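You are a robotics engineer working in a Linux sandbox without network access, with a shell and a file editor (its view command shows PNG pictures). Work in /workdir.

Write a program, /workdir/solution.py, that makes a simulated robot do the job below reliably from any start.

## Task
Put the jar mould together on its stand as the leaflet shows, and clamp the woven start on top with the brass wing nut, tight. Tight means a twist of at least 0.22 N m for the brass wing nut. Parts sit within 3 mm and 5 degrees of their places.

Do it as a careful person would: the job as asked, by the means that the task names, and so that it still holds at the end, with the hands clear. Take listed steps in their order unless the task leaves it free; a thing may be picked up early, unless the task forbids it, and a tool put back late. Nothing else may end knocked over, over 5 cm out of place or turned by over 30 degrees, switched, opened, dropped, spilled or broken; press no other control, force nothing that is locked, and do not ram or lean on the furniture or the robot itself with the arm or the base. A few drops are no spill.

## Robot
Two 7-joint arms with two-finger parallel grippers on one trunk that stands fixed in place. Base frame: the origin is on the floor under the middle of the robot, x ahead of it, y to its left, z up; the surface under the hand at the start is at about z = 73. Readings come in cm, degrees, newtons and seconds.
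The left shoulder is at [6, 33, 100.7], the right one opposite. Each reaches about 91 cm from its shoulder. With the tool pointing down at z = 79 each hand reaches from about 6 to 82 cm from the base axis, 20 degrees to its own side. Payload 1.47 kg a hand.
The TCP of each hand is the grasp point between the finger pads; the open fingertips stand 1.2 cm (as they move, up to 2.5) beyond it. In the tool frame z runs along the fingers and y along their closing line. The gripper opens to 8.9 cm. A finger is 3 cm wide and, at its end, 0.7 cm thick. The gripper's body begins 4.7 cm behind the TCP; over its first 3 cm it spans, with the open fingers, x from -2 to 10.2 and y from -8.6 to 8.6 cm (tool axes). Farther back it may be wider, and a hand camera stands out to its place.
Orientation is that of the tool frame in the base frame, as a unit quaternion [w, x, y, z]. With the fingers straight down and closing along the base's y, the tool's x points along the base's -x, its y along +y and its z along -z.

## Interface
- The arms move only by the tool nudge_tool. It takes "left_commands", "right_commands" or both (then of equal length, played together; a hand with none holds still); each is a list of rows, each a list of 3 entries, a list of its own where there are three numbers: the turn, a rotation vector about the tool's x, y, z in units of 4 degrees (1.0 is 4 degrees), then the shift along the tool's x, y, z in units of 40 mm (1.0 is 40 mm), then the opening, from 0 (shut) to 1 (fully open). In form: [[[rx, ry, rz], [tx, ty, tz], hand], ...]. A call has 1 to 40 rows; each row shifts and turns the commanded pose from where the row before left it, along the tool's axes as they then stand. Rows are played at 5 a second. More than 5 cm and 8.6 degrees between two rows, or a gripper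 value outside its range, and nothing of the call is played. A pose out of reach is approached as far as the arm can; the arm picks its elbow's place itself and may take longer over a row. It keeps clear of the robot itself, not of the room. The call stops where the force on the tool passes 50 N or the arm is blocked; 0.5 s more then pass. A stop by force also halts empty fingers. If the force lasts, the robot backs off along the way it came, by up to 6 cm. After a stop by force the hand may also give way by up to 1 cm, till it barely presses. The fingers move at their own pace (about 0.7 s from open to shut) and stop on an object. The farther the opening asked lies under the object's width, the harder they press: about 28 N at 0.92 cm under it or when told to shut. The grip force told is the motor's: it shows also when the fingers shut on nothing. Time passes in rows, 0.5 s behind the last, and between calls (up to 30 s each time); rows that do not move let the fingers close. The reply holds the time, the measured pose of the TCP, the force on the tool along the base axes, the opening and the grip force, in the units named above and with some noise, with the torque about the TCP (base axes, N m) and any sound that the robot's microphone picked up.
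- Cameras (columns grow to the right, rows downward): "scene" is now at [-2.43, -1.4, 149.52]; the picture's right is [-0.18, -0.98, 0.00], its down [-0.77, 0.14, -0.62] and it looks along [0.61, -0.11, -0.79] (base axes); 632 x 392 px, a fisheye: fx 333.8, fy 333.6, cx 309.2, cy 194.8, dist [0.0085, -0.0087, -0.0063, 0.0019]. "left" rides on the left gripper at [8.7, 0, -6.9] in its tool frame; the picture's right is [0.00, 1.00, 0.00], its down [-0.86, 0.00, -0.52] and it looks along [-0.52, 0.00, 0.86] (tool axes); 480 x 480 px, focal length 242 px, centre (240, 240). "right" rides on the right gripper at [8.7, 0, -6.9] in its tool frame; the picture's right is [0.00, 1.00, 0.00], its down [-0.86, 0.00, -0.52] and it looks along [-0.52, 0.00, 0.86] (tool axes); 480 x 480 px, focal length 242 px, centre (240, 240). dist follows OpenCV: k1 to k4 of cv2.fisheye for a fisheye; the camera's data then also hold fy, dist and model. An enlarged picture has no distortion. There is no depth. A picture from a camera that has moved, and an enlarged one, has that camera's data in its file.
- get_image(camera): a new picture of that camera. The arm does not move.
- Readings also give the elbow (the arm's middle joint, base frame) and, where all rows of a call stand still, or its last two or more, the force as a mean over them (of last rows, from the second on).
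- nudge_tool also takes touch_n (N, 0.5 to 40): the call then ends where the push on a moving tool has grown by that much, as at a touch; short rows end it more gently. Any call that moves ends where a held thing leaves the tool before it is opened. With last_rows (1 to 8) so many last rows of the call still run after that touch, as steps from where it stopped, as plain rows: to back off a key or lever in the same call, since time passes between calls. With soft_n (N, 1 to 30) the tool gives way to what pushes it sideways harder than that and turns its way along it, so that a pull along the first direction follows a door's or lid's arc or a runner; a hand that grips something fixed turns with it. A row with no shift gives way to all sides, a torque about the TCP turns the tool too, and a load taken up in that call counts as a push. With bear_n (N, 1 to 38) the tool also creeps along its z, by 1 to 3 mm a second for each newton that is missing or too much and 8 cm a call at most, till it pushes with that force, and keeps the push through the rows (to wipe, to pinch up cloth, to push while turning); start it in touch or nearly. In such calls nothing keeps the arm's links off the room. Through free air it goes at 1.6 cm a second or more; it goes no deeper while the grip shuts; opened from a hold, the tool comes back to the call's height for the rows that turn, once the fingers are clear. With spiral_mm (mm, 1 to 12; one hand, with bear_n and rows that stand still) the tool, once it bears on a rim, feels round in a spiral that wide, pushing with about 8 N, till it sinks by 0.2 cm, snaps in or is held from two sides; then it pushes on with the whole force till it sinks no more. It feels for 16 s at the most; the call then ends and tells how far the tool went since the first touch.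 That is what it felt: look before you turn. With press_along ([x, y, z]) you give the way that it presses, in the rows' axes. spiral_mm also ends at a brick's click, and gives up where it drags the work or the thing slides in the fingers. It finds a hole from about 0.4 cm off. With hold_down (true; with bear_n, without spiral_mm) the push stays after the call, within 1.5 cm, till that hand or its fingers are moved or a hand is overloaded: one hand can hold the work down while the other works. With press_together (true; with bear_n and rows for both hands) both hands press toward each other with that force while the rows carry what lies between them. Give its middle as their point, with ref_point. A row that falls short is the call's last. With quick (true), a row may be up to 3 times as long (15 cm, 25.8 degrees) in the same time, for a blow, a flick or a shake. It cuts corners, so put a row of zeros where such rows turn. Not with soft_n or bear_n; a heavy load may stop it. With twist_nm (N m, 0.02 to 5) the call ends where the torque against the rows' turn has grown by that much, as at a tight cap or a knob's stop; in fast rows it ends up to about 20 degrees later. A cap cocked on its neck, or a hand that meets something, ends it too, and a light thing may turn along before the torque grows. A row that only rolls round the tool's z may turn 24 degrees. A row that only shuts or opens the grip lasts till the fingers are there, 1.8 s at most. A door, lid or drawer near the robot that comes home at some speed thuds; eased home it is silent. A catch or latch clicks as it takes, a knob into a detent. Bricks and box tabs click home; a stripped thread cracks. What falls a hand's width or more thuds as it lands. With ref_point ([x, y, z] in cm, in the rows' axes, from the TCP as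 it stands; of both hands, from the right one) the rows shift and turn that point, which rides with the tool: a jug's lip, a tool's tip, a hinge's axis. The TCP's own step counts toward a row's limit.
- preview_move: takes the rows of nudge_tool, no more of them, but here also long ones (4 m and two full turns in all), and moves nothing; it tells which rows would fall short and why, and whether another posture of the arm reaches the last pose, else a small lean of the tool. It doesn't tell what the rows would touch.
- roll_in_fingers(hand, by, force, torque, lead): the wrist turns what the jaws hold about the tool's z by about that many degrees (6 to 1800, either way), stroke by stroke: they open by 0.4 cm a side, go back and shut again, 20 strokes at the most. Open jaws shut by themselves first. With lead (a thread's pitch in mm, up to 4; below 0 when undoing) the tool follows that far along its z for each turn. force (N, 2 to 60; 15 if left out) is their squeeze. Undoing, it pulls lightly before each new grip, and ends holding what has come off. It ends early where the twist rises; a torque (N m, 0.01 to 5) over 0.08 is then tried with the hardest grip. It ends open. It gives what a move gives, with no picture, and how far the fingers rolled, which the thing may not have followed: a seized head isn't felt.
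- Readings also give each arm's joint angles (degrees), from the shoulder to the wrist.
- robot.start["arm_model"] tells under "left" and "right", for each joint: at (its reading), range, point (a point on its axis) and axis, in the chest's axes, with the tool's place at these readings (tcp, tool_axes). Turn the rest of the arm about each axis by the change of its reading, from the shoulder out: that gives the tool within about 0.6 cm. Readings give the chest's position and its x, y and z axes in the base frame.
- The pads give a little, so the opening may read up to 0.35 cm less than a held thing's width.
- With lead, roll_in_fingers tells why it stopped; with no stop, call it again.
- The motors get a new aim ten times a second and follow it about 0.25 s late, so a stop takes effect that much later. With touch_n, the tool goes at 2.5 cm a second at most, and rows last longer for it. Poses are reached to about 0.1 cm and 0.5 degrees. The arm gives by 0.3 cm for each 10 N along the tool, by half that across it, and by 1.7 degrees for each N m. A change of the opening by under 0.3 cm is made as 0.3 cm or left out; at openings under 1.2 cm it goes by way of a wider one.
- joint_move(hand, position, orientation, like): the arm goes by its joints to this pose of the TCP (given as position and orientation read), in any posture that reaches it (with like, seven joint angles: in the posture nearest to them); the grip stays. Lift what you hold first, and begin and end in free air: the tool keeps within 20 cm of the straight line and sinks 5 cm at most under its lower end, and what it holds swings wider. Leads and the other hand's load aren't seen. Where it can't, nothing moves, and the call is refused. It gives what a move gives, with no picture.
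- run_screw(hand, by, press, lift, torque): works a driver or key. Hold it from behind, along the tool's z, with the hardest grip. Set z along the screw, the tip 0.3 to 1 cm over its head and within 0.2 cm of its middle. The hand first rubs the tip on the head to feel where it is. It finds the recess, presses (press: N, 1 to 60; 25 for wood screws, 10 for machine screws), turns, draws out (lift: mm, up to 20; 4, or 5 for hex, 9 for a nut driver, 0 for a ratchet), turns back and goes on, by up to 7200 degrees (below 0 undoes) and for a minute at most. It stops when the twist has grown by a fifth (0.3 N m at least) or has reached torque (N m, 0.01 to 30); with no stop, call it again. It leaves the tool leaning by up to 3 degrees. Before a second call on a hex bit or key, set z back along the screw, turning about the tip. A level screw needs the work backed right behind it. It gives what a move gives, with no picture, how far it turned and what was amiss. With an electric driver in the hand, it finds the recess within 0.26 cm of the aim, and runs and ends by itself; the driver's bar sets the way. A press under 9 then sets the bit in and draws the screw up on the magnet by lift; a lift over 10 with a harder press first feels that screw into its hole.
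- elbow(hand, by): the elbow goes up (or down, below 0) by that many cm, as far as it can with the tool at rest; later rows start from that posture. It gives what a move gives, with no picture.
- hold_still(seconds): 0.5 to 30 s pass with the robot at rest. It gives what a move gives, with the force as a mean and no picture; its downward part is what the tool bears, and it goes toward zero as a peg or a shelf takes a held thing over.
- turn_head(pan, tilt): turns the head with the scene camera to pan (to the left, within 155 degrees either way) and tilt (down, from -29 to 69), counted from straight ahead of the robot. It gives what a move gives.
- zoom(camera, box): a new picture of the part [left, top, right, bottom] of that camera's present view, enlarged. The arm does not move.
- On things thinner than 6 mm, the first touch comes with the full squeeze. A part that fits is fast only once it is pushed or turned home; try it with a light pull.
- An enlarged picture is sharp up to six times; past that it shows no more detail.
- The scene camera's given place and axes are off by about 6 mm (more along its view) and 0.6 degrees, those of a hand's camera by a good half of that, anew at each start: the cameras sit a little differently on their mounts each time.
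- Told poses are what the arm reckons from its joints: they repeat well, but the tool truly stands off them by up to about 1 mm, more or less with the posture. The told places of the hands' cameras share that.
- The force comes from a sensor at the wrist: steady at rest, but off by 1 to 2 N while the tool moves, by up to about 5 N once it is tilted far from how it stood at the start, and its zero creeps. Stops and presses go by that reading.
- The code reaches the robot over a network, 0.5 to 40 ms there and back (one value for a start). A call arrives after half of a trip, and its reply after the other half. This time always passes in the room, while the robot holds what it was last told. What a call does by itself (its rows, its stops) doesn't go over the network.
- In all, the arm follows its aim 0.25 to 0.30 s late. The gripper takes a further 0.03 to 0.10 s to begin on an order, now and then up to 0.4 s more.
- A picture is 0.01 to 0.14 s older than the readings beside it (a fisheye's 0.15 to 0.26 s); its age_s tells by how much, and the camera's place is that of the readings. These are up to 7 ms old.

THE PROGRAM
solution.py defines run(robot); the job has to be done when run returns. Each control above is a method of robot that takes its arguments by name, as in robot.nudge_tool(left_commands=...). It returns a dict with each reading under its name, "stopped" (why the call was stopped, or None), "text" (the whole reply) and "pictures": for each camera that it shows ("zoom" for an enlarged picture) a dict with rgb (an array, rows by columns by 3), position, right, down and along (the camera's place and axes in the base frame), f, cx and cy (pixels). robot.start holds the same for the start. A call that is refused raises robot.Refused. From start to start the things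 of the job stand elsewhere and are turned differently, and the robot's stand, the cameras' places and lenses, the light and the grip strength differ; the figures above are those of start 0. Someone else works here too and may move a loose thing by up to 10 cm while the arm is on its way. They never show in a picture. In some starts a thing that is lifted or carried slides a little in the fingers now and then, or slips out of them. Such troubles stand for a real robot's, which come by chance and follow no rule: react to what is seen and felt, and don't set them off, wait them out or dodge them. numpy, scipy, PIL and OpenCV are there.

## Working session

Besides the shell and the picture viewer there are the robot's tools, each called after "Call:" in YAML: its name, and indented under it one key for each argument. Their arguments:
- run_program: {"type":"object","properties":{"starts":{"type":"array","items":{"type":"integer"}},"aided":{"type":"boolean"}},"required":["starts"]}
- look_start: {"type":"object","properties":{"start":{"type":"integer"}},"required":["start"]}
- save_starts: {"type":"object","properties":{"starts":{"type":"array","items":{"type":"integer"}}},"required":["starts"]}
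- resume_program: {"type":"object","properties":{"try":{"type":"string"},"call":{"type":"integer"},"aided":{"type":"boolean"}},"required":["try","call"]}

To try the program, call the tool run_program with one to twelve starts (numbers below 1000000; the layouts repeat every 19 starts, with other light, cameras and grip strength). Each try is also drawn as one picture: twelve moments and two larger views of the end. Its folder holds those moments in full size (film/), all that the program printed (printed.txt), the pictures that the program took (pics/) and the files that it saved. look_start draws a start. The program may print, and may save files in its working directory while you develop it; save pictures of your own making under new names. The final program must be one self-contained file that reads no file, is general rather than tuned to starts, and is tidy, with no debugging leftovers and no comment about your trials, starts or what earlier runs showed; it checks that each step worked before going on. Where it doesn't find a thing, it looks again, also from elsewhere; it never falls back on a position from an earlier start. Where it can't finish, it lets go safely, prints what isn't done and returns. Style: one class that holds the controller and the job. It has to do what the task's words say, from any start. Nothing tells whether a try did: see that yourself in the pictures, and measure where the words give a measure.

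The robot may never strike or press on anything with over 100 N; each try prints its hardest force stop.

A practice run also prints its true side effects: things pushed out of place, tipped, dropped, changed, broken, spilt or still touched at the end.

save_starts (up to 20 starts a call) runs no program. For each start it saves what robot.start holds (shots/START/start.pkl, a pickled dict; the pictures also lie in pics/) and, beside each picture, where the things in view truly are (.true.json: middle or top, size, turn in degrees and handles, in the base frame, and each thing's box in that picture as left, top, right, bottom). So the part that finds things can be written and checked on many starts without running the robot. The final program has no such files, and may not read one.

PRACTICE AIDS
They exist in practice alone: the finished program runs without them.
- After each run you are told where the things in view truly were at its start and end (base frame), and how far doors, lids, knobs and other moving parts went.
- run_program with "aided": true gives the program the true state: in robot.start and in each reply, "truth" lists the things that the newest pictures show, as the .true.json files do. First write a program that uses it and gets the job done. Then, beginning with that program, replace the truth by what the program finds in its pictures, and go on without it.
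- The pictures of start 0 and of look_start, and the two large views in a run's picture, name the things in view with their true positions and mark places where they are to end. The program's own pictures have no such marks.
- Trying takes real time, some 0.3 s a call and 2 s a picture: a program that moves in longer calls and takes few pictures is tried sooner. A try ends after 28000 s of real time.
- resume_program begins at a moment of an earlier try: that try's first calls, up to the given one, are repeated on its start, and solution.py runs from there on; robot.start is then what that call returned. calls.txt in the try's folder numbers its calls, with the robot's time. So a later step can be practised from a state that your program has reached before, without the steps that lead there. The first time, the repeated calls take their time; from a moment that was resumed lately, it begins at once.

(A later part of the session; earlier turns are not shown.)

View /workdir/v/a.png

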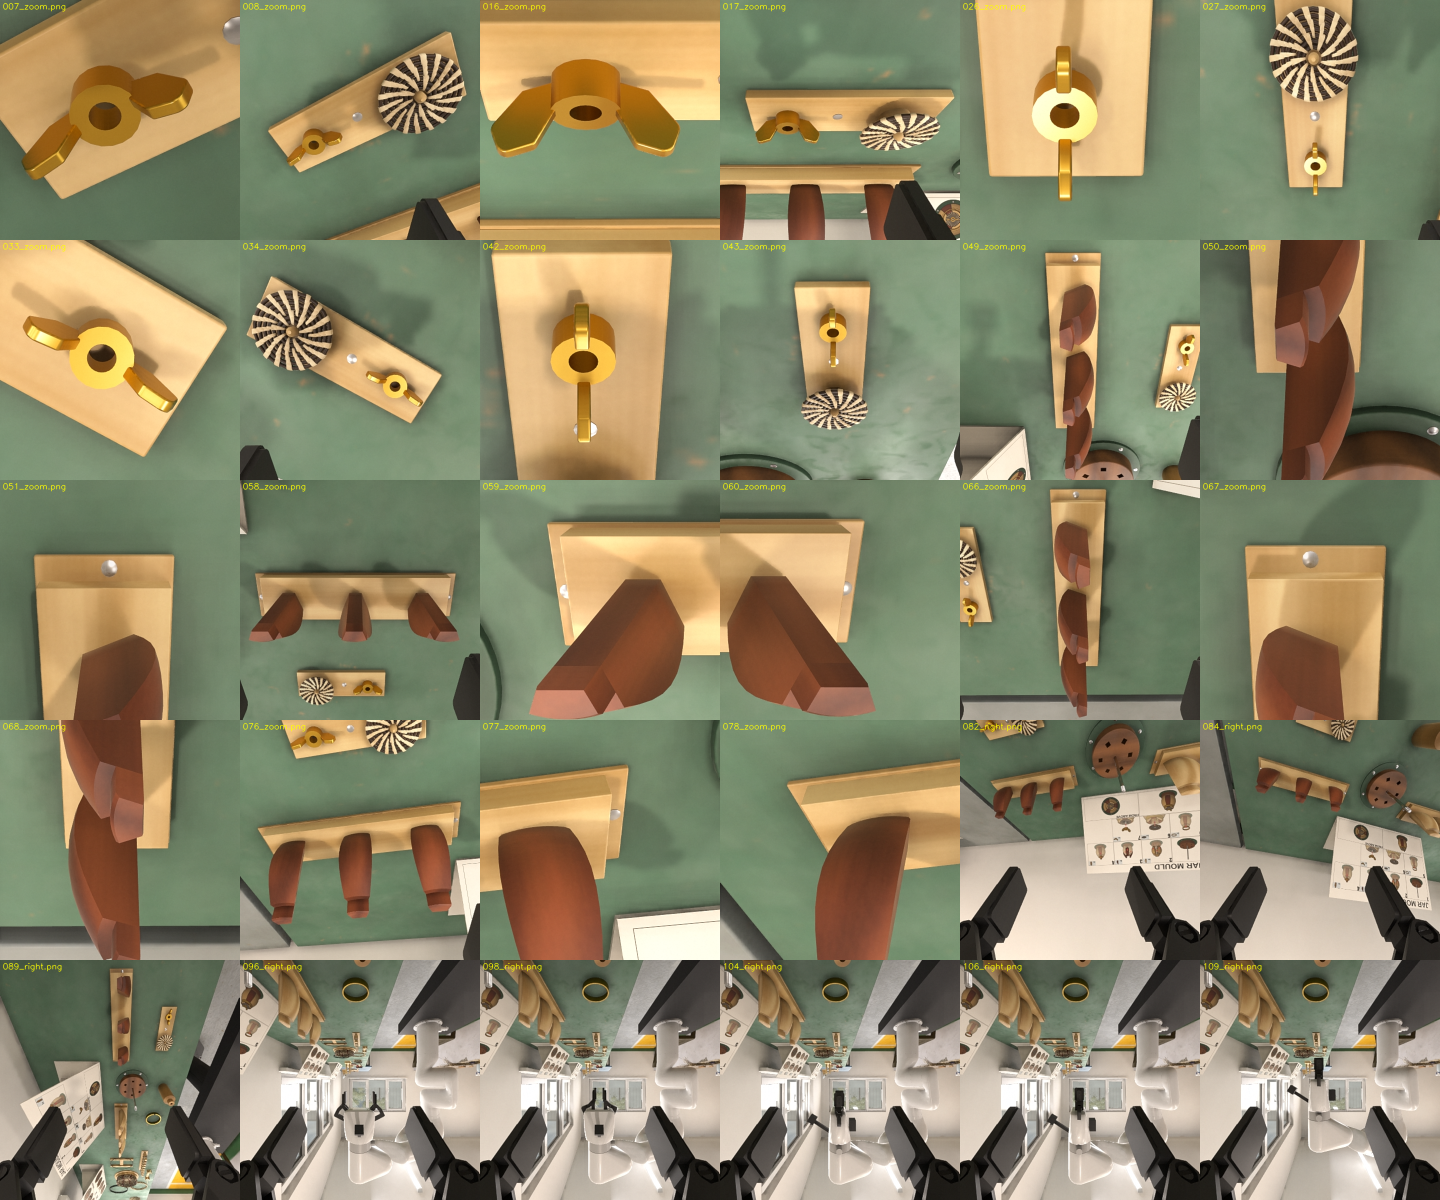

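```bash
cd /workdir; ls; cat base.py; ls runs; ls runs/021_start0 | head -30
```

```text
Q1.pkl
Q2.pkl
Q3.pkl
Q4.pkl
base.py
cal0.npy
cal0.py
e1.py
e10.py
e11.py
e12.py
e13.py
e14.py
e15.py
e16.py
e17.py
e18.py
e2.py
e3.py
e4.py
e5.py
e6.py
e7.py
e8.py
e9.py
geo.py
mk.sh
mont.py
off.py
pics
runs
sf1.py
sf2.py
sf3.py
sf4.py
shapefit.py
shots
solution.py
start0
v
import numpy as np, cv2
from scipy.spatial.transform import Rotation as Rot

def quat_R(q):
    return Rot.from_quat([q[1], q[2], q[3], q[0]]).as_matrix()
def R_quat(R):
    x, y, z, w = Rot.from_matrix(R).as_quat()
    return [float(w), float(x), float(y), float(z)]
def rz(d): return Rot.from_euler('z', d, degrees=True).as_matrix()
def ry(d): return Rot.from_euler('y', d, degrees=True).as_matrix()
def rx(d): return Rot.from_euler('x', d, degrees=True).as_matrix()
DOWN = np.diag([-1., 1., -1.])
def down(yaw=0, pitch=0):
    """pitch>0: fingers point forward (away from the camera side)"""
    return rz(yaw) @ ry(-pitch) @ DOWN

class Ctl:
    def __init__(s, robot):
        s.r = robot; s.last = robot.start
        s.open = {h: min(1, robot.start[h + '_finger_gap'] / 8.9) for h in ('left', 'right')}
    def pose(s, h):
        return np.array(s.last[h + '_position'], float), quat_R(s.last[h + '_orientation'])
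    def rows(s, p, R, p1, R1, op, step=3.0, turn=7.0, n=None):
        rv = Rot.from_matrix(R.T @ R1).as_rotvec()
        if n is None:
            n = max(1, int(np.ceil(max(np.linalg.norm(p1 - p) / step, np.degrees(np.linalg.norm(rv)) / turn))))
        out = []; d = (p1 - p) / n; dR = Rot.from_rotvec(rv / n).as_matrix()
        for i in range(n):
            out.append([(np.degrees(rv / n) / 4).tolist(), (R.T @ d / 4).tolist(), float(op)])
            R = R @ dR
        return out
    def play(s, h, rows, **kw):
        for i in range(0, len(rows), 40):
            s.last = s.r.nudge_tool(**{h + '_commands': rows[i:i + 40]}, **kw)
            if s.last['stopped']: break
        return s.last
    def move(s, h, p1, R1=None, step=3.0, turn=7.0, **kw):
        p, R = s.pose(h)
        if R1 is None: R1 = R
        r = s.play(h, s.rows(p, R, np.array(p1, float), R1, s.open[h], step, turn), **kw)
        p, R = s.pose(h)
        print(h, 'to', np.round(p1, 2), 'err', np.round(p - p1, 2), np.round(np.degrees(Rot.from_matrix(R @ R1.T).as_rotvec()), 2), 'F', r[h + '_wrist_force'], r[h+'_wrist_torque'], 'gap', r[h + '_finger_gap'], r['stopped'], 't', r['time'], 'J', r[h+'_joint angles'])
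        return r
    def grip(s, h, cm, n=1):
        s.open[h] = float(np.clip(cm / 8.9, 0, 1))
        r = s.play(h, [[[0, 0, 0], [0, 0, 0], s.open[h]]] * n)
        print(h, 'grip', cm, r[h + '_finger_gap'], r[h + '_grip_force'], 'F', r[h + '_wrist_force'], r[h+'_wrist_torque'], r[h+'_position'], r['stopped'])
        return r
    def cam_at(s, h, target, dist, R, **kw):
        """put the hand camera so that it looks at target from dist"""
        al = R @ np.array([-0.52, 0, 0.855]); c = np.array(target) - dist * al
        return s.move(h, c - R @ np.array([8.7, 0, -6.9]), R, **kw)
    def zoom_on(s, h, P, cm, times=None):
        """zoom on world point P with a field of cm"""
        p, R = s.pose(h)
        c = p + R @ np.array([8.7, 0, -6.9])
        A = np.array([[0, 1, 0], [-0.857, 0, -0.515], [-0.515, 0, 0.857]]) @ R.T
        q = A @ (np.array(P) - c)
        u, v = 240 + 242 * q[:2] / q[2]
        half = max(40, 242 * cm / 2 / q[2])
        u = np.clip(u, half, 480 - half); v = np.clip(v, half, 480 - half)
        return s.r.zoom(camera=h, box=[int(round(u - half)), int(round(v - half)), int(round(u - half)) + int(2 * half), int(round(v - half)) + int(2 * half)])
    def goto(s, h, p1, R1=None, quiet=True, **kw):
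        """move, then correct on the millimetre grid"""
        p, R = s.pose(h)
        if R1 is None: R1 = R
        s.play(h, s.rows(p, R, np.array(p1, float), R1, s.open[h]), **kw)
        for i in range(2):
            p, R = s.pose(h); d = np.round(np.array(p1) - p, 1)
            if not d.any(): break
            s.shift(h, d)
    def shift(s, h, d, n=1, **kw):
        p, R = s.pose(h)
        return s.play(h, [[[0, 0, 0], (R.T @ np.array(d, float) / 4 / n).tolist(), s.open[h]]] * n, **kw)
    def st(s, h, tag=''):
        p, R = s.pose(h); r = s.last
        print(tag, p, np.degrees(Rot.from_matrix(R @ DOWN.T).as_euler('xyz')).round(1), 'F', r[h + '_wrist_force'], r[h + '_wrist_torque'], 'gap', r[h + '_finger_gap'], r['stopped'], r['time'], {k: v for k, v in r.items() if not k.startswith(('left', 'right', 'chest', 'head')) and k not in ('text', 'truth', 'pictures', 'time', 'stopped')} or '')
    def yaw_to(s, h, P, y0, y1, **kw):
        """move with an explicit (unwrapped) turn about the vertical"""
        p, R = s.pose(h); n = int(abs(y1 - y0) // 90) + 1; rows = []
        P = np.array(P, float); p0 = p
        for i in range(1, n + 1):
            p1 = p0 + (P - p0) * i / n; R1 = down(y0 + (y1 - y0) * i / n)
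            rows += s.rows(p, R, p1, R1, s.open[h], 3.5, 8); p, R = p1, R1
        s.play(h, rows, **kw); s.goto(h, P, down(y1))
    def truth(s, name):
        r = s.r.get_image(camera='scene')
        for t in r['truth']:
            if name in t['name']: print('   T', t['name'], t['centre'], t['yaw'], t['tilt'], t['foot_top_z'])
002_start0
003_start0
004_start0
004_start12
004_start9
005_start0
006_start0
007_start0
008_start0
009_start0
010_start5
011_start5
012_start5
013_start5
014_start0
014_start10
014_start12
014_start14
014_start15
014_start17
014_start2
014_start3
014_start4
014_start6
014_start8
014_start9
015_start15
016_start15
017_start15
018_start15
019_start15
020_start15
021_start0
calls.txt
film
film.png
pics
printed.txt
solution.py
```

```bash
cd /workdir; cat geo.py; cat shapefit.py; cat sf4.py; cat mont.py
```

```text
import numpy as np, cv2, json
from scipy.spatial import ConvexHull
from scipy.spatial.transform import Rotation as Rot

def pose(p=(0, 0, 0), R=np.eye(3)):
    T = np.eye(4); T[:3, :3] = R; T[:3, 3] = p
    return T
def turn(axis, deg):
    return pose(R=Rot.from_euler(axis, deg, degrees=True).as_matrix())
def apply(T, P):
    return np.asarray(P, float) @ T[:3, :3].T + T[:3, 3]
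inv = np.linalg.inv

class Solid:
    def __init__(s, V):
        hull = ConvexHull(V); s.V = V = np.asarray(V, float)
        N = hull.equations[:, :3]
        s.planes = hull.equations[np.unique(hull.equations.round(4), axis=0, return_index=True)[1]]
        E = [(np.delete(hull.simplices[i], k), i, j) for i, nb in enumerate(hull.neighbors) for k, j in enumerate(nb) if i < j and N[i] @ N[j] < 1 - 1e-7]
        s.ends = V[np.array([e[0] for e in E])]
        s.n1, s.n2 = N[[e[1] for e in E]], N[[e[2] for e in E]]
        s.sharp = (s.n1 * s.n2).sum(1) < 0.85
    def outline(s, eye):
        v = eye - s.ends[:, 0]
        f1, f2 = (s.n1 * v).sum(1) > 0, (s.n2 * v).sum(1) > 0
        return s.ends[(f1 != f2) | (f1 & f2 & s.sharp)]
    def hides(s, P, eye, margin=-0.02):
        a = P @ s.planes[:, :3].T + s.planes[:, 3] - margin
        b = (eye - P) @ s.planes[:, :3].T
        t = -a / np.where(np.abs(b) < 1e-9, 1e-9, b)
        return np.where(b < 0, t, 0).max(1).clip(0) < np.where(b >= 0, t, 1).min(1).clip(None, 1)

def circle(r, z, n=48):
    a = np.arange(n) * 2 * np.pi / n
    return np.c_[r * np.cos(a), r * np.sin(a), np.full(n, float(z))]
def loop(P):
    return np.stack([P, np.roll(P, -1, 0)], 1)
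def lathe(prof, n=48):
    return Solid(np.vstack([circle(r, z, n) for r, z in prof]))
def box(x, y, z):
    return Solid([(a, b, c) for a in x for b in y for c in z])

class Shape:
    def __init__(s, solids, lines=()):
        s.solids = solids; s.lines = np.vstack(lines) if len(lines) else np.zeros((0, 2, 3))
    def edges(s, eye, step):
        E = np.vstack([x.outline(eye) for x in s.solids] + [s.lines])
        d = E[:, 1] - E[:, 0]; L = np.linalg.norm(d, axis=1); cum = np.cumsum(L)
        t = np.arange(step / 2, cum[-1], step); i = np.searchsorted(cum, t)
        return E[i, 1] - d[i] * ((cum[i] - t) / L[i])[:, None], d[i] / L[i, None]
    def hides(s, P, eye, margin=-0.02):
        h = np.zeros(len(P), bool)
        for x in s.solids: h |= x.hides(P, eye, margin)
        return h

def wedge(prof, half, xin, gap=0.0, n=12):
    V = []
    for r, z in prof:
        h = np.radians(half) - np.arcsin(gap / r)
        a = np.linspace(-h, h, n + 1)
        V += [(r * np.cos(t), r * np.sin(t), z) for t in a]
        y = xin * np.tan(np.radians(half)) - gap / np.cos(np.radians(half))
        V += [(xin, y, z), (xin, -y, z)]
    return Solid(V)

class Pic:
    def __init__(s, f):
        f = f[:-4] if f.endswith('.png') else f
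        s.name = f; s.img = cv2.imread(f + '.png'); d = json.load(open(f + '.json')); s.d = d
        s.T0 = pose(d['position'], np.array([d['right'], d['down'], d['along']]).T); s.f = d['f']; s.pp = np.array([d['cx'], d['cy']]); s.T = s.T0
    def set(s, e):
        s.T = s.T0 @ pose(e[:3], Rot.from_rotvec(np.radians(e[3:6])).as_matrix())
    def proj(s, P):
        q = apply(inv(s.T), P)
        return s.pp + s.f * q[..., :2] / q[..., 2:]
    def ray(s, uv):
        uv = np.asarray(uv, float)
        d = np.concatenate([(uv - s.pp) / s.f, np.ones(uv.shape[:-1] + (1,))], -1) @ s.T[:3, :3].T
        return d / np.linalg.norm(d, axis=-1, keepdims=True)
    def onz(s, uv, z):
        d = s.ray(uv); c = s.T[:3, 3]; return c + d * ((z - c[2]) / d[..., 2:])
def draw(pic, items, step=0.1, img=None, col=(255, 255, 0), k=1):
    img = cv2.resize(pic.img, None, fx=k, fy=k, interpolation=cv2.INTER_CUBIC) if img is None else img
    for sh, T in items:
        P, _ = sh.edges(apply(inv(T), pic.T[:3, 3]), step); P = apply(T, P); ok = np.ones(len(P), bool)
        for s2, T2 in items: ok &= ~s2.hides(apply(inv(T2), P), apply(inv(T2), pic.T[:3, 3]))
        for u, v in pic.proj(P[ok]):
            u, v = (u + .5) * k - .5, (v + .5) * k - .5
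            if 0 <= u < img.shape[1] - 1 and 0 <= v < img.shape[0] - 1: img[int(round(v)), int(round(u))] = col
    return img
from geo import *
from scipy.spatial import cKDTree
from scipy.optimize import least_squares
from scipy.ndimage import map_coordinates
def samples(pic, items, step, vis=True, occ=()):
    UV=[];NN=[]
    for sh,T in items:
        P,D=sh.edges(apply(inv(T),pic.T[:3,3]),step); P=apply(T,P); D=D@T[:3,:3].T
        ok=np.ones(len(P),bool)
        if vis:
            for s2,T2 in list(items)+list(occ): ok&=~s2.hides(apply(inv(T2),P),apply(inv(T2),pic.T[:3,3]))
        uv=pic.proj(P); t=pic.proj(P+0.01*D)-uv; t/=np.linalg.norm(t,axis=1,keepdims=True)+1e-12
        ok&=(uv>6).all(1)&(uv<np.array(pic.img.shape[1::-1])-7).all(1)
        UV.append(uv[ok]);NN.append(np.c_[-t[:,1],t[:,0]][ok])
    return np.vstack(UV),np.vstack(NN)
def measure(pic,uv,n,rng):
    if not hasattr(pic,'sm'): pic.sm=cv2.GaussianBlur(np.sqrt(pic.img.astype(np.float32)),(0,0),0.8)
    d=np.arange(-rng-1,rng+1.01,0.5); t=np.c_[n[:,1],-n[:,0]]
    pr=0
    for o in (-2,0,2):
        q=(uv+o*t)[:,None]+d[None,:,None]*n[:,None]
        pr=pr+np.stack([map_coordinates(pic.sm[...,c],[q[...,1],q[...,0]],order=1,mode='nearest') for c in range(3)],-1)/3
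    g=np.linalg.norm(pr[:,2:]-pr[:,:-2],axis=-1); d=d[1:-1]
    k=np.argmax((g*np.exp(-0.5*(d/rng)**2))[:,1:-1],1)+1; i=np.arange(len(k))
    a,b,c=g[i,k-1],g[i,k],g[i,k+1]
    ok=(b>=a)&(b>=c)&(b>0.22)
    off=d[k]+0.25*(a-c)/(a-2*b+c-1e-9)
    return (uv+off[:,None]*n)[ok],n[ok]
def dist(pic,items,m,mn,step=0.04):
    uv,n=samples(pic,items,step,False)
    if len(uv)==0 or len(m)==0: return np.zeros(len(m))
    f=lambda u,n:np.c_[u,8*(n[:,0]**2-n[:,1]**2),16*n[:,0]*n[:,1]]
    _,j=cKDTree(f(uv,n)).query(f(m,mn))
    return ((m-uv[j])*n[j]).sum(1)*np.sign((n[j]*mn).sum(1))
def fit(views, build, P, sig, rounds=(20,12,6,4,3), jit=(0.04,0.1)):
    """views: list of (pic, keys); build(P)->dict key->(Shape,T); P: dict of scalars; sig: prior sigma for the free ones; cam error keys start with cam"""
    names=list(sig); x0=np.array([P[k] for k in names]); x=x0.copy(); sg=np.array([sig[k] for k in names])
    J=np.zeros((len(views),6)); js=np.r_[[jit[0]]*3,[jit[1]]*3]
    def cam(Q,pic): return np.array([Q.get(pic.cam+str(i),0) for i in range(6)])
    for rng in rounds:
        Q=dict(P,**dict(zip(names,x))); M=build(Q); obs=[]
        for i,(pic,keys) in enumerate(views):
            pic.set(cam(Q,pic)+J[i]); uv,n=samples(pic,[M[k] for k in keys],0.15); obs.append(measure(pic,uv,n,rng))
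        for it in range(2):
            Q=dict(P,**dict(zip(names,x))); M=build(Q)
            def res(Q,M,i,dj=0):
                pic,keys=views[i]; pic.set(cam(Q,pic)+J[i]+dj); return dist(pic,[M[k] for k in keys],*obs[i])
            r=[res(Q,M,i) for i in range(len(views))]; N=len(x)+6*len(views); A=[np.zeros((len(a),N)) for a in r]
            for k,nm in enumerate(names):
                h=0.003 if sg[k]<3 else 0.02
                Q2=dict(Q); Q2[nm]+=h; M2=build(Q2) if not nm.startswith('cam') else M
                for i,(pic,keys) in enumerate(views):
                    if nm.startswith('cam'):
                        if nm[:-1]!=pic.cam: continue
                    elif all(np.array_equal(M[q][1],M2[q][1]) and len(M[q][0].lines)==len(M2[q][0].lines) and np.array_equal(M[q][0].lines,M2[q][0].lines) and all(np.array_equal(a.V,b.V) for a,b in zip(M[q][0].solids,M2[q][0].solids)) for q in keys): continue
                    d=(res(Q2,M2,i)-r[i]); d[np.abs(d)>0.6]=0; A[i][:,k]=d/h
            for i in range(len(views)):
                for k in range(6):
                    d=(res(Q,M,i,np.eye(6)[k]*0.003)-r[i]); d[np.abs(d)>0.6]=0; A[i][:,len(x)+6*i+k]=d/0.003
            A=np.vstack(A); r=np.concatenate(r); w=1/(1+(r/(rng/4))**2)/4
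            S=np.r_[sg,np.tile(js,len(views))]; H=A.T@(A*w[:,None])+np.diag(1/S**2)
            dx=-np.linalg.solve(H,A.T@(w*r)+np.r_[x-x0,J.ravel()]/S**2)
            x+=dx[:len(x)]; J+=dx[len(x):].reshape(-1,6)
        print(rng,'med',np.median(np.abs(r)).round(2),len(r),flush=True)
    sd=np.sqrt(np.diag(inv(H)))
    print(', '.join(f'{k}={v:.3f}({s:.3f})' for k,v,s in zip(names,x,sd)))
    Q=dict(P,**dict(zip(names,x))); M=build(Q)
    for i,(pic,keys) in enumerate(views): pic.set(cam(Q,pic)+J[i])
    return Q,M,J
src=open('sf3.py').read()
exec(src.split("P=dict(xin")[0].replace("P['xin']","P['xin'+k]").replace("P['gap']","P['gap'+k]"))
Q=pickle.load(open('Q3.pkl','rb'))
Q.update(H=11.8,zs=9.99,zn=10.0,xinn=2.44,xinw=2.44,gapn=.04,gapw=.04,tl=1.3,z0=75.0)
views=[V('005',i,'camR','n') for i in (53,54,58,59,62,63,67,68,71,72,76,77)]+[V('005',i,'camR','w') for i in (80,81,85,86,94,95,99,100)]
views+=[V('006',i+k,'camL',f'h{j}') for j,i in enumerate((17,21,26,30,36)) for k in (0,1)]
sig=dict(nx=.2,ny=.2,z0=.1,nyaw=1,wx=.2,wy=.2,wyaw=1,hx=.1,hy=.1,hz=.1,hrx=.5,hry=.5,hrz=.5,**{f'camL{i}':.5 for i in range(3)})
sig.update(xinn=.1,xinw=.1,gapn=.05,gapw=.05,an=1,aw=1,rs=.2,rn=.1,H=.1,ten=.05,tl=.1,tx=.1,**{f'r{i}':.1 for i in range(8)})
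Q,M,J=fit(views,build,Q,sig,rounds=(8,6,4,3,3),jit=(.05,.15))
pickle.dump(Q,open('Q4.pkl','wb'))
mont([draw(p,[M[q] for q in k],0.05,k=2)[100:580,250:730] for p,k in [views[i] for i in (21,23,25,29)]],4,'v/a.png',0.8)
import cv2, numpy as np, sys
def mont(files, cols, out, scale=1.0, labels=None):
    ims=[cv2.imread(f) if isinstance(f,str) else f for f in files]
    h=max(i.shape[0] for i in ims); w=max(i.shape[1] for i in ims)
    rows=(len(ims)+cols-1)//cols
    M=np.zeros((rows*h,cols*w,3),np.uint8)
    for k,i in enumerate(ims):
        i=i.copy()
        lab = labels[k] if labels else (files[k].split('/')[-1] if isinstance(files[k],str) else str(k))
        cv2.putText(i,lab,(5,18),0,0.55,(0,255,255),1,cv2.LINE_AA)
        M[k//cols*h:k//cols*h+i.shape[0],k%cols*w:k%cols*w+i.shape[1]]=i
    if scale!=1: M=cv2.resize(M,None,fx=scale,fy=scale,interpolation=cv2.INTER_AREA)
    cv2.imwrite(out,M)
if __name__=='__main__':
    mont(sys.argv[4:],int(sys.argv[2]),sys.argv[1],float(sys.argv[3]))
```

```bash
cd /workdir; cat sf3.py; cat e18.py; P=runs/021_start0/pics; python3 mont.py v/a.png 5 0.8 $P/007* $P/016* $P/026* $P/033* $P/042* 2>/dev/null; ls $P | tr '\n' ' '
```

```text
from shapefit import *
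from mont import mont
import pickle
Q0=pickle.load(open('Q2.pkl','rb'))
def V(D,i,cam,*keys):
    p=Pic(f'runs/{D}_start0/pics/{i:03d}_zoom'); p.cam=cam; return (p,keys)
ZS=[0,1.25,2.5,3.75,5,6.25,7.5,8.75]
def stave(P,k):
    prof=[(P[f'r{i}'],z) for i,z in enumerate(ZS)]+[(P['rs'],P['zs']),(P['rn'],P['zn'])]
    t=P['ten']/2
    return Shape([wedge(prof,P['a'+k],P['xin'],P['gap']),wedge([(P['rn'],P['zn']),(P['rn'],P['H'])],P['a'+k],P['xin'],P['gap']),box((P['tx']-t,P['tx']+t),(-t,t),(-P['tl'],0))])
def build(P):
    M={}
    n=stave(P,'n'); w=stave(P,'w')
    M['n']=(n,pose([P['nx'],P['ny'],P['z0']])@turn('z',180+P['nyaw']))
    M['w']=(w,pose([P['wx'],P['wy'],P['z0']])@turn('z',180+P['wyaw']))
    for j,yaw in enumerate((-70,-115,-160,-250,20)):
        M[f'h{j}']=(n,pose([40,-10,108])@turn('z',yaw-90)@pose([P['hx'],P['hy'],P['hz']])@turn('x',P['hrx'])@turn('y',P['hry'])@turn('z',P['hrz']))
    return M
P=dict(xin=2.38,gap=0.0,an=20.8,aw=39,rs=4.4,zs=9.95,rn=3.76,zn=10.25,H=11.9,ten=.96,tx=3.8,tl=1.2,nx=62.8,ny=-28.9,z0=74.9,nyaw=0,wx=62.8,wy=5.1,wyaw=0,hx=-3.08,hy=0,hz=-12.9,hrx=0,hry=0,hrz=0)
P.update({f'r{i}':r for i,r in enumerate([5.07,5.6,5.95,6.15,6.15,5.92,5.52,4.95])})
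P.update({k:v for k,v in Q0.items() if k.startswith('cam')}); P.update({f'camL{i}':0 for i in range(6)})
views=[V('005',i,'camR','n') for i in (53,54,58,59,62,63,67,68,71,72,76,77)]+[V('005',i,'camR','w') for i in (80,81,85,86,94,95,99,100)]
sig=dict(nx=.2,ny=.2,z0=.1,nyaw=1,wx=.2,wy=.2,wyaw=1)
Q,M,J=fit(views,build,P,sig,rounds=(16,10))
hv=[V('006',i,'camL',f'h{j}') for j,i in enumerate((17,21,26,30,36))]
sig2=dict(hx=.1,hy=.1,hz=.1,hrx=.5,hry=.5,hrz=.5,**{f'camL{i}':.5 for i in range(3)})
Q,M,J=fit(hv,build,Q,sig2,rounds=(24,16,10,6))
hv+=[V('006',i+1,'camL',f'h{j}') for j,i in enumerate((17,21,26,30,36))]
sig.update(sig2); sig.update(xin=.1,gap=.05,an=1,aw=1,rs=.2,zs=.2,rn=.1,zn=.2,H=.1,ten=.05,tl=.1,**{f'r{i}':.1 for i in range(8)})
views+=hv
Q,M,J=fit(views,build,Q,sig,rounds=(10,6,4,3,3),jit=(.05,.15))
pickle.dump(Q,open('Q3.pkl','wb'))
mont([draw(p,[M[q] for q in k],0.03) for p,k in [views[i] for i in (3,9,13,18,20,22,25,27)]],4,'v/a.png',0.8)

def run(robot):
    c = Ctl(robot); h = 'right'
    c.move('left', [30, 40, 112], down())
    c.move(h, [45, -30, 104], down(-30))
    N = np.array([43, -40.5, 75]); B = np.array([43, -36.5, 74]); K = np.array([59, -38.5, 75])
    y0 = -30
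    for yaw, pitch, d in ((-30, 0, 20), (0, 30, 20), (-90, 0, 22), (-150, -15, 22), (-270, 10, 22)):
        c.yaw_to(h, [42, -38, 100], y0, yaw); y0 = yaw
        c.cam_at(h, N, d, down(yaw, pitch)); c.zoom_on(h, N, 6); c.zoom_on(h, B, 20)
        c.move(h, [42, -38, 100], down(yaw))
    for yaw, pitch, d in ((-270, 0, 40), (-180, -10, 38), (-90, 0, 40), (-10, 15, 42)):
        c.yaw_to(h, [50, -38, 106], y0, yaw); y0 = yaw
        c.cam_at(h, K, d, down(yaw, pitch)); c.zoom_on(h, K, 36); c.zoom_on(h, K + [0, 13, 0], 12); c.zoom_on(h, K - [0, 13, 0], 12)
        c.move(h, [50, -38, 106], down(yaw))
    for P, yaw, pitch in (([45, -20, 110], -10, 30), ([55, -35, 112], 15, 10), ([60, -35, 115], -270, 0)):
        if yaw < -100: c.yaw_to(h, P, 15, yaw)
        c.move(h, P, down(yaw, pitch)); r = robot.get_image(camera=h)
        print([t for t in r['truth'] if 'leaf' in t['name']])
    c.move(h, [40, -18, 106], down(-270, 59))
    for yaw in (90, 180):
        c.yaw_to('left', [40, 14, 107], yaw - 90, yaw)
        for g in (8.9, 2):
            c.grip('left', g, 3); robot.get_image(camera=h)
    c.move('left', [40, 14, 97]); robot.get_image(camera=h)
000_left.json 000_left.png 000_right.json 000_right.png 000_scene.json 000_scene.png 007_zoom.json 007_zoom.png 008_zoom.json 008_zoom.png 016_zoom.json 016_zoom.png 017_zoom.json 017_zoom.png 026_zoom.json 026_zoom.png 027_zoom.json 027_zoom.png 033_zoom.json 033_zoom.png 034_zoom.json 034_zoom.png 042_zoom.json 042_zoom.png 043_zoom.json 043_zoom.png 049_zoom.json 049_zoom.png 050_zoom.json 050_zoom.png 051_zoom.json 051_zoom.png 058_zoom.json 058_zoom.png 059_zoom.json 059_zoom.png 060_zoom.json 060_zoom.png 066_zoom.json 066_zoom.png 067_zoom.json 067_zoom.png 068_zoom.json 068_zoom.png 076_zoom.json 076_zoom.png 077_zoom.json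 077_zoom.png 078_zoom.json 078_zoom.png 082_right.json 082_right.png 084_right.json 084_right.png 089_right.json 089_right.png 096_right.json 096_right.png 098_right.json 098_right.png 104_right.json 104_right.png 106_right.json 106_right.png 109_right.json 109_right.png 
```

View /workdir/start0/pics/000_scene.png

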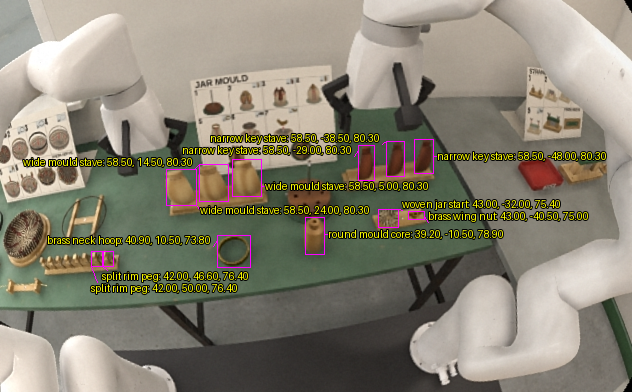

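```bash
cd /workdir; P=runs/021_start0/pics; python3 mont.py v/a.png 3 1 $P/007_zoom.png $P/016_zoom.png $P/026_zoom.png $P/033_zoom.png $P/042_zoom.png $P/043_zoom.png; python3 mont.py v/b.png 3 1 $P/008_zoom.png $P/017_zoom.png $P/027_zoom.png $P/034_zoom.png $P/049_zoom.png $P/058_zoom.png
```

```text
(no output)
```

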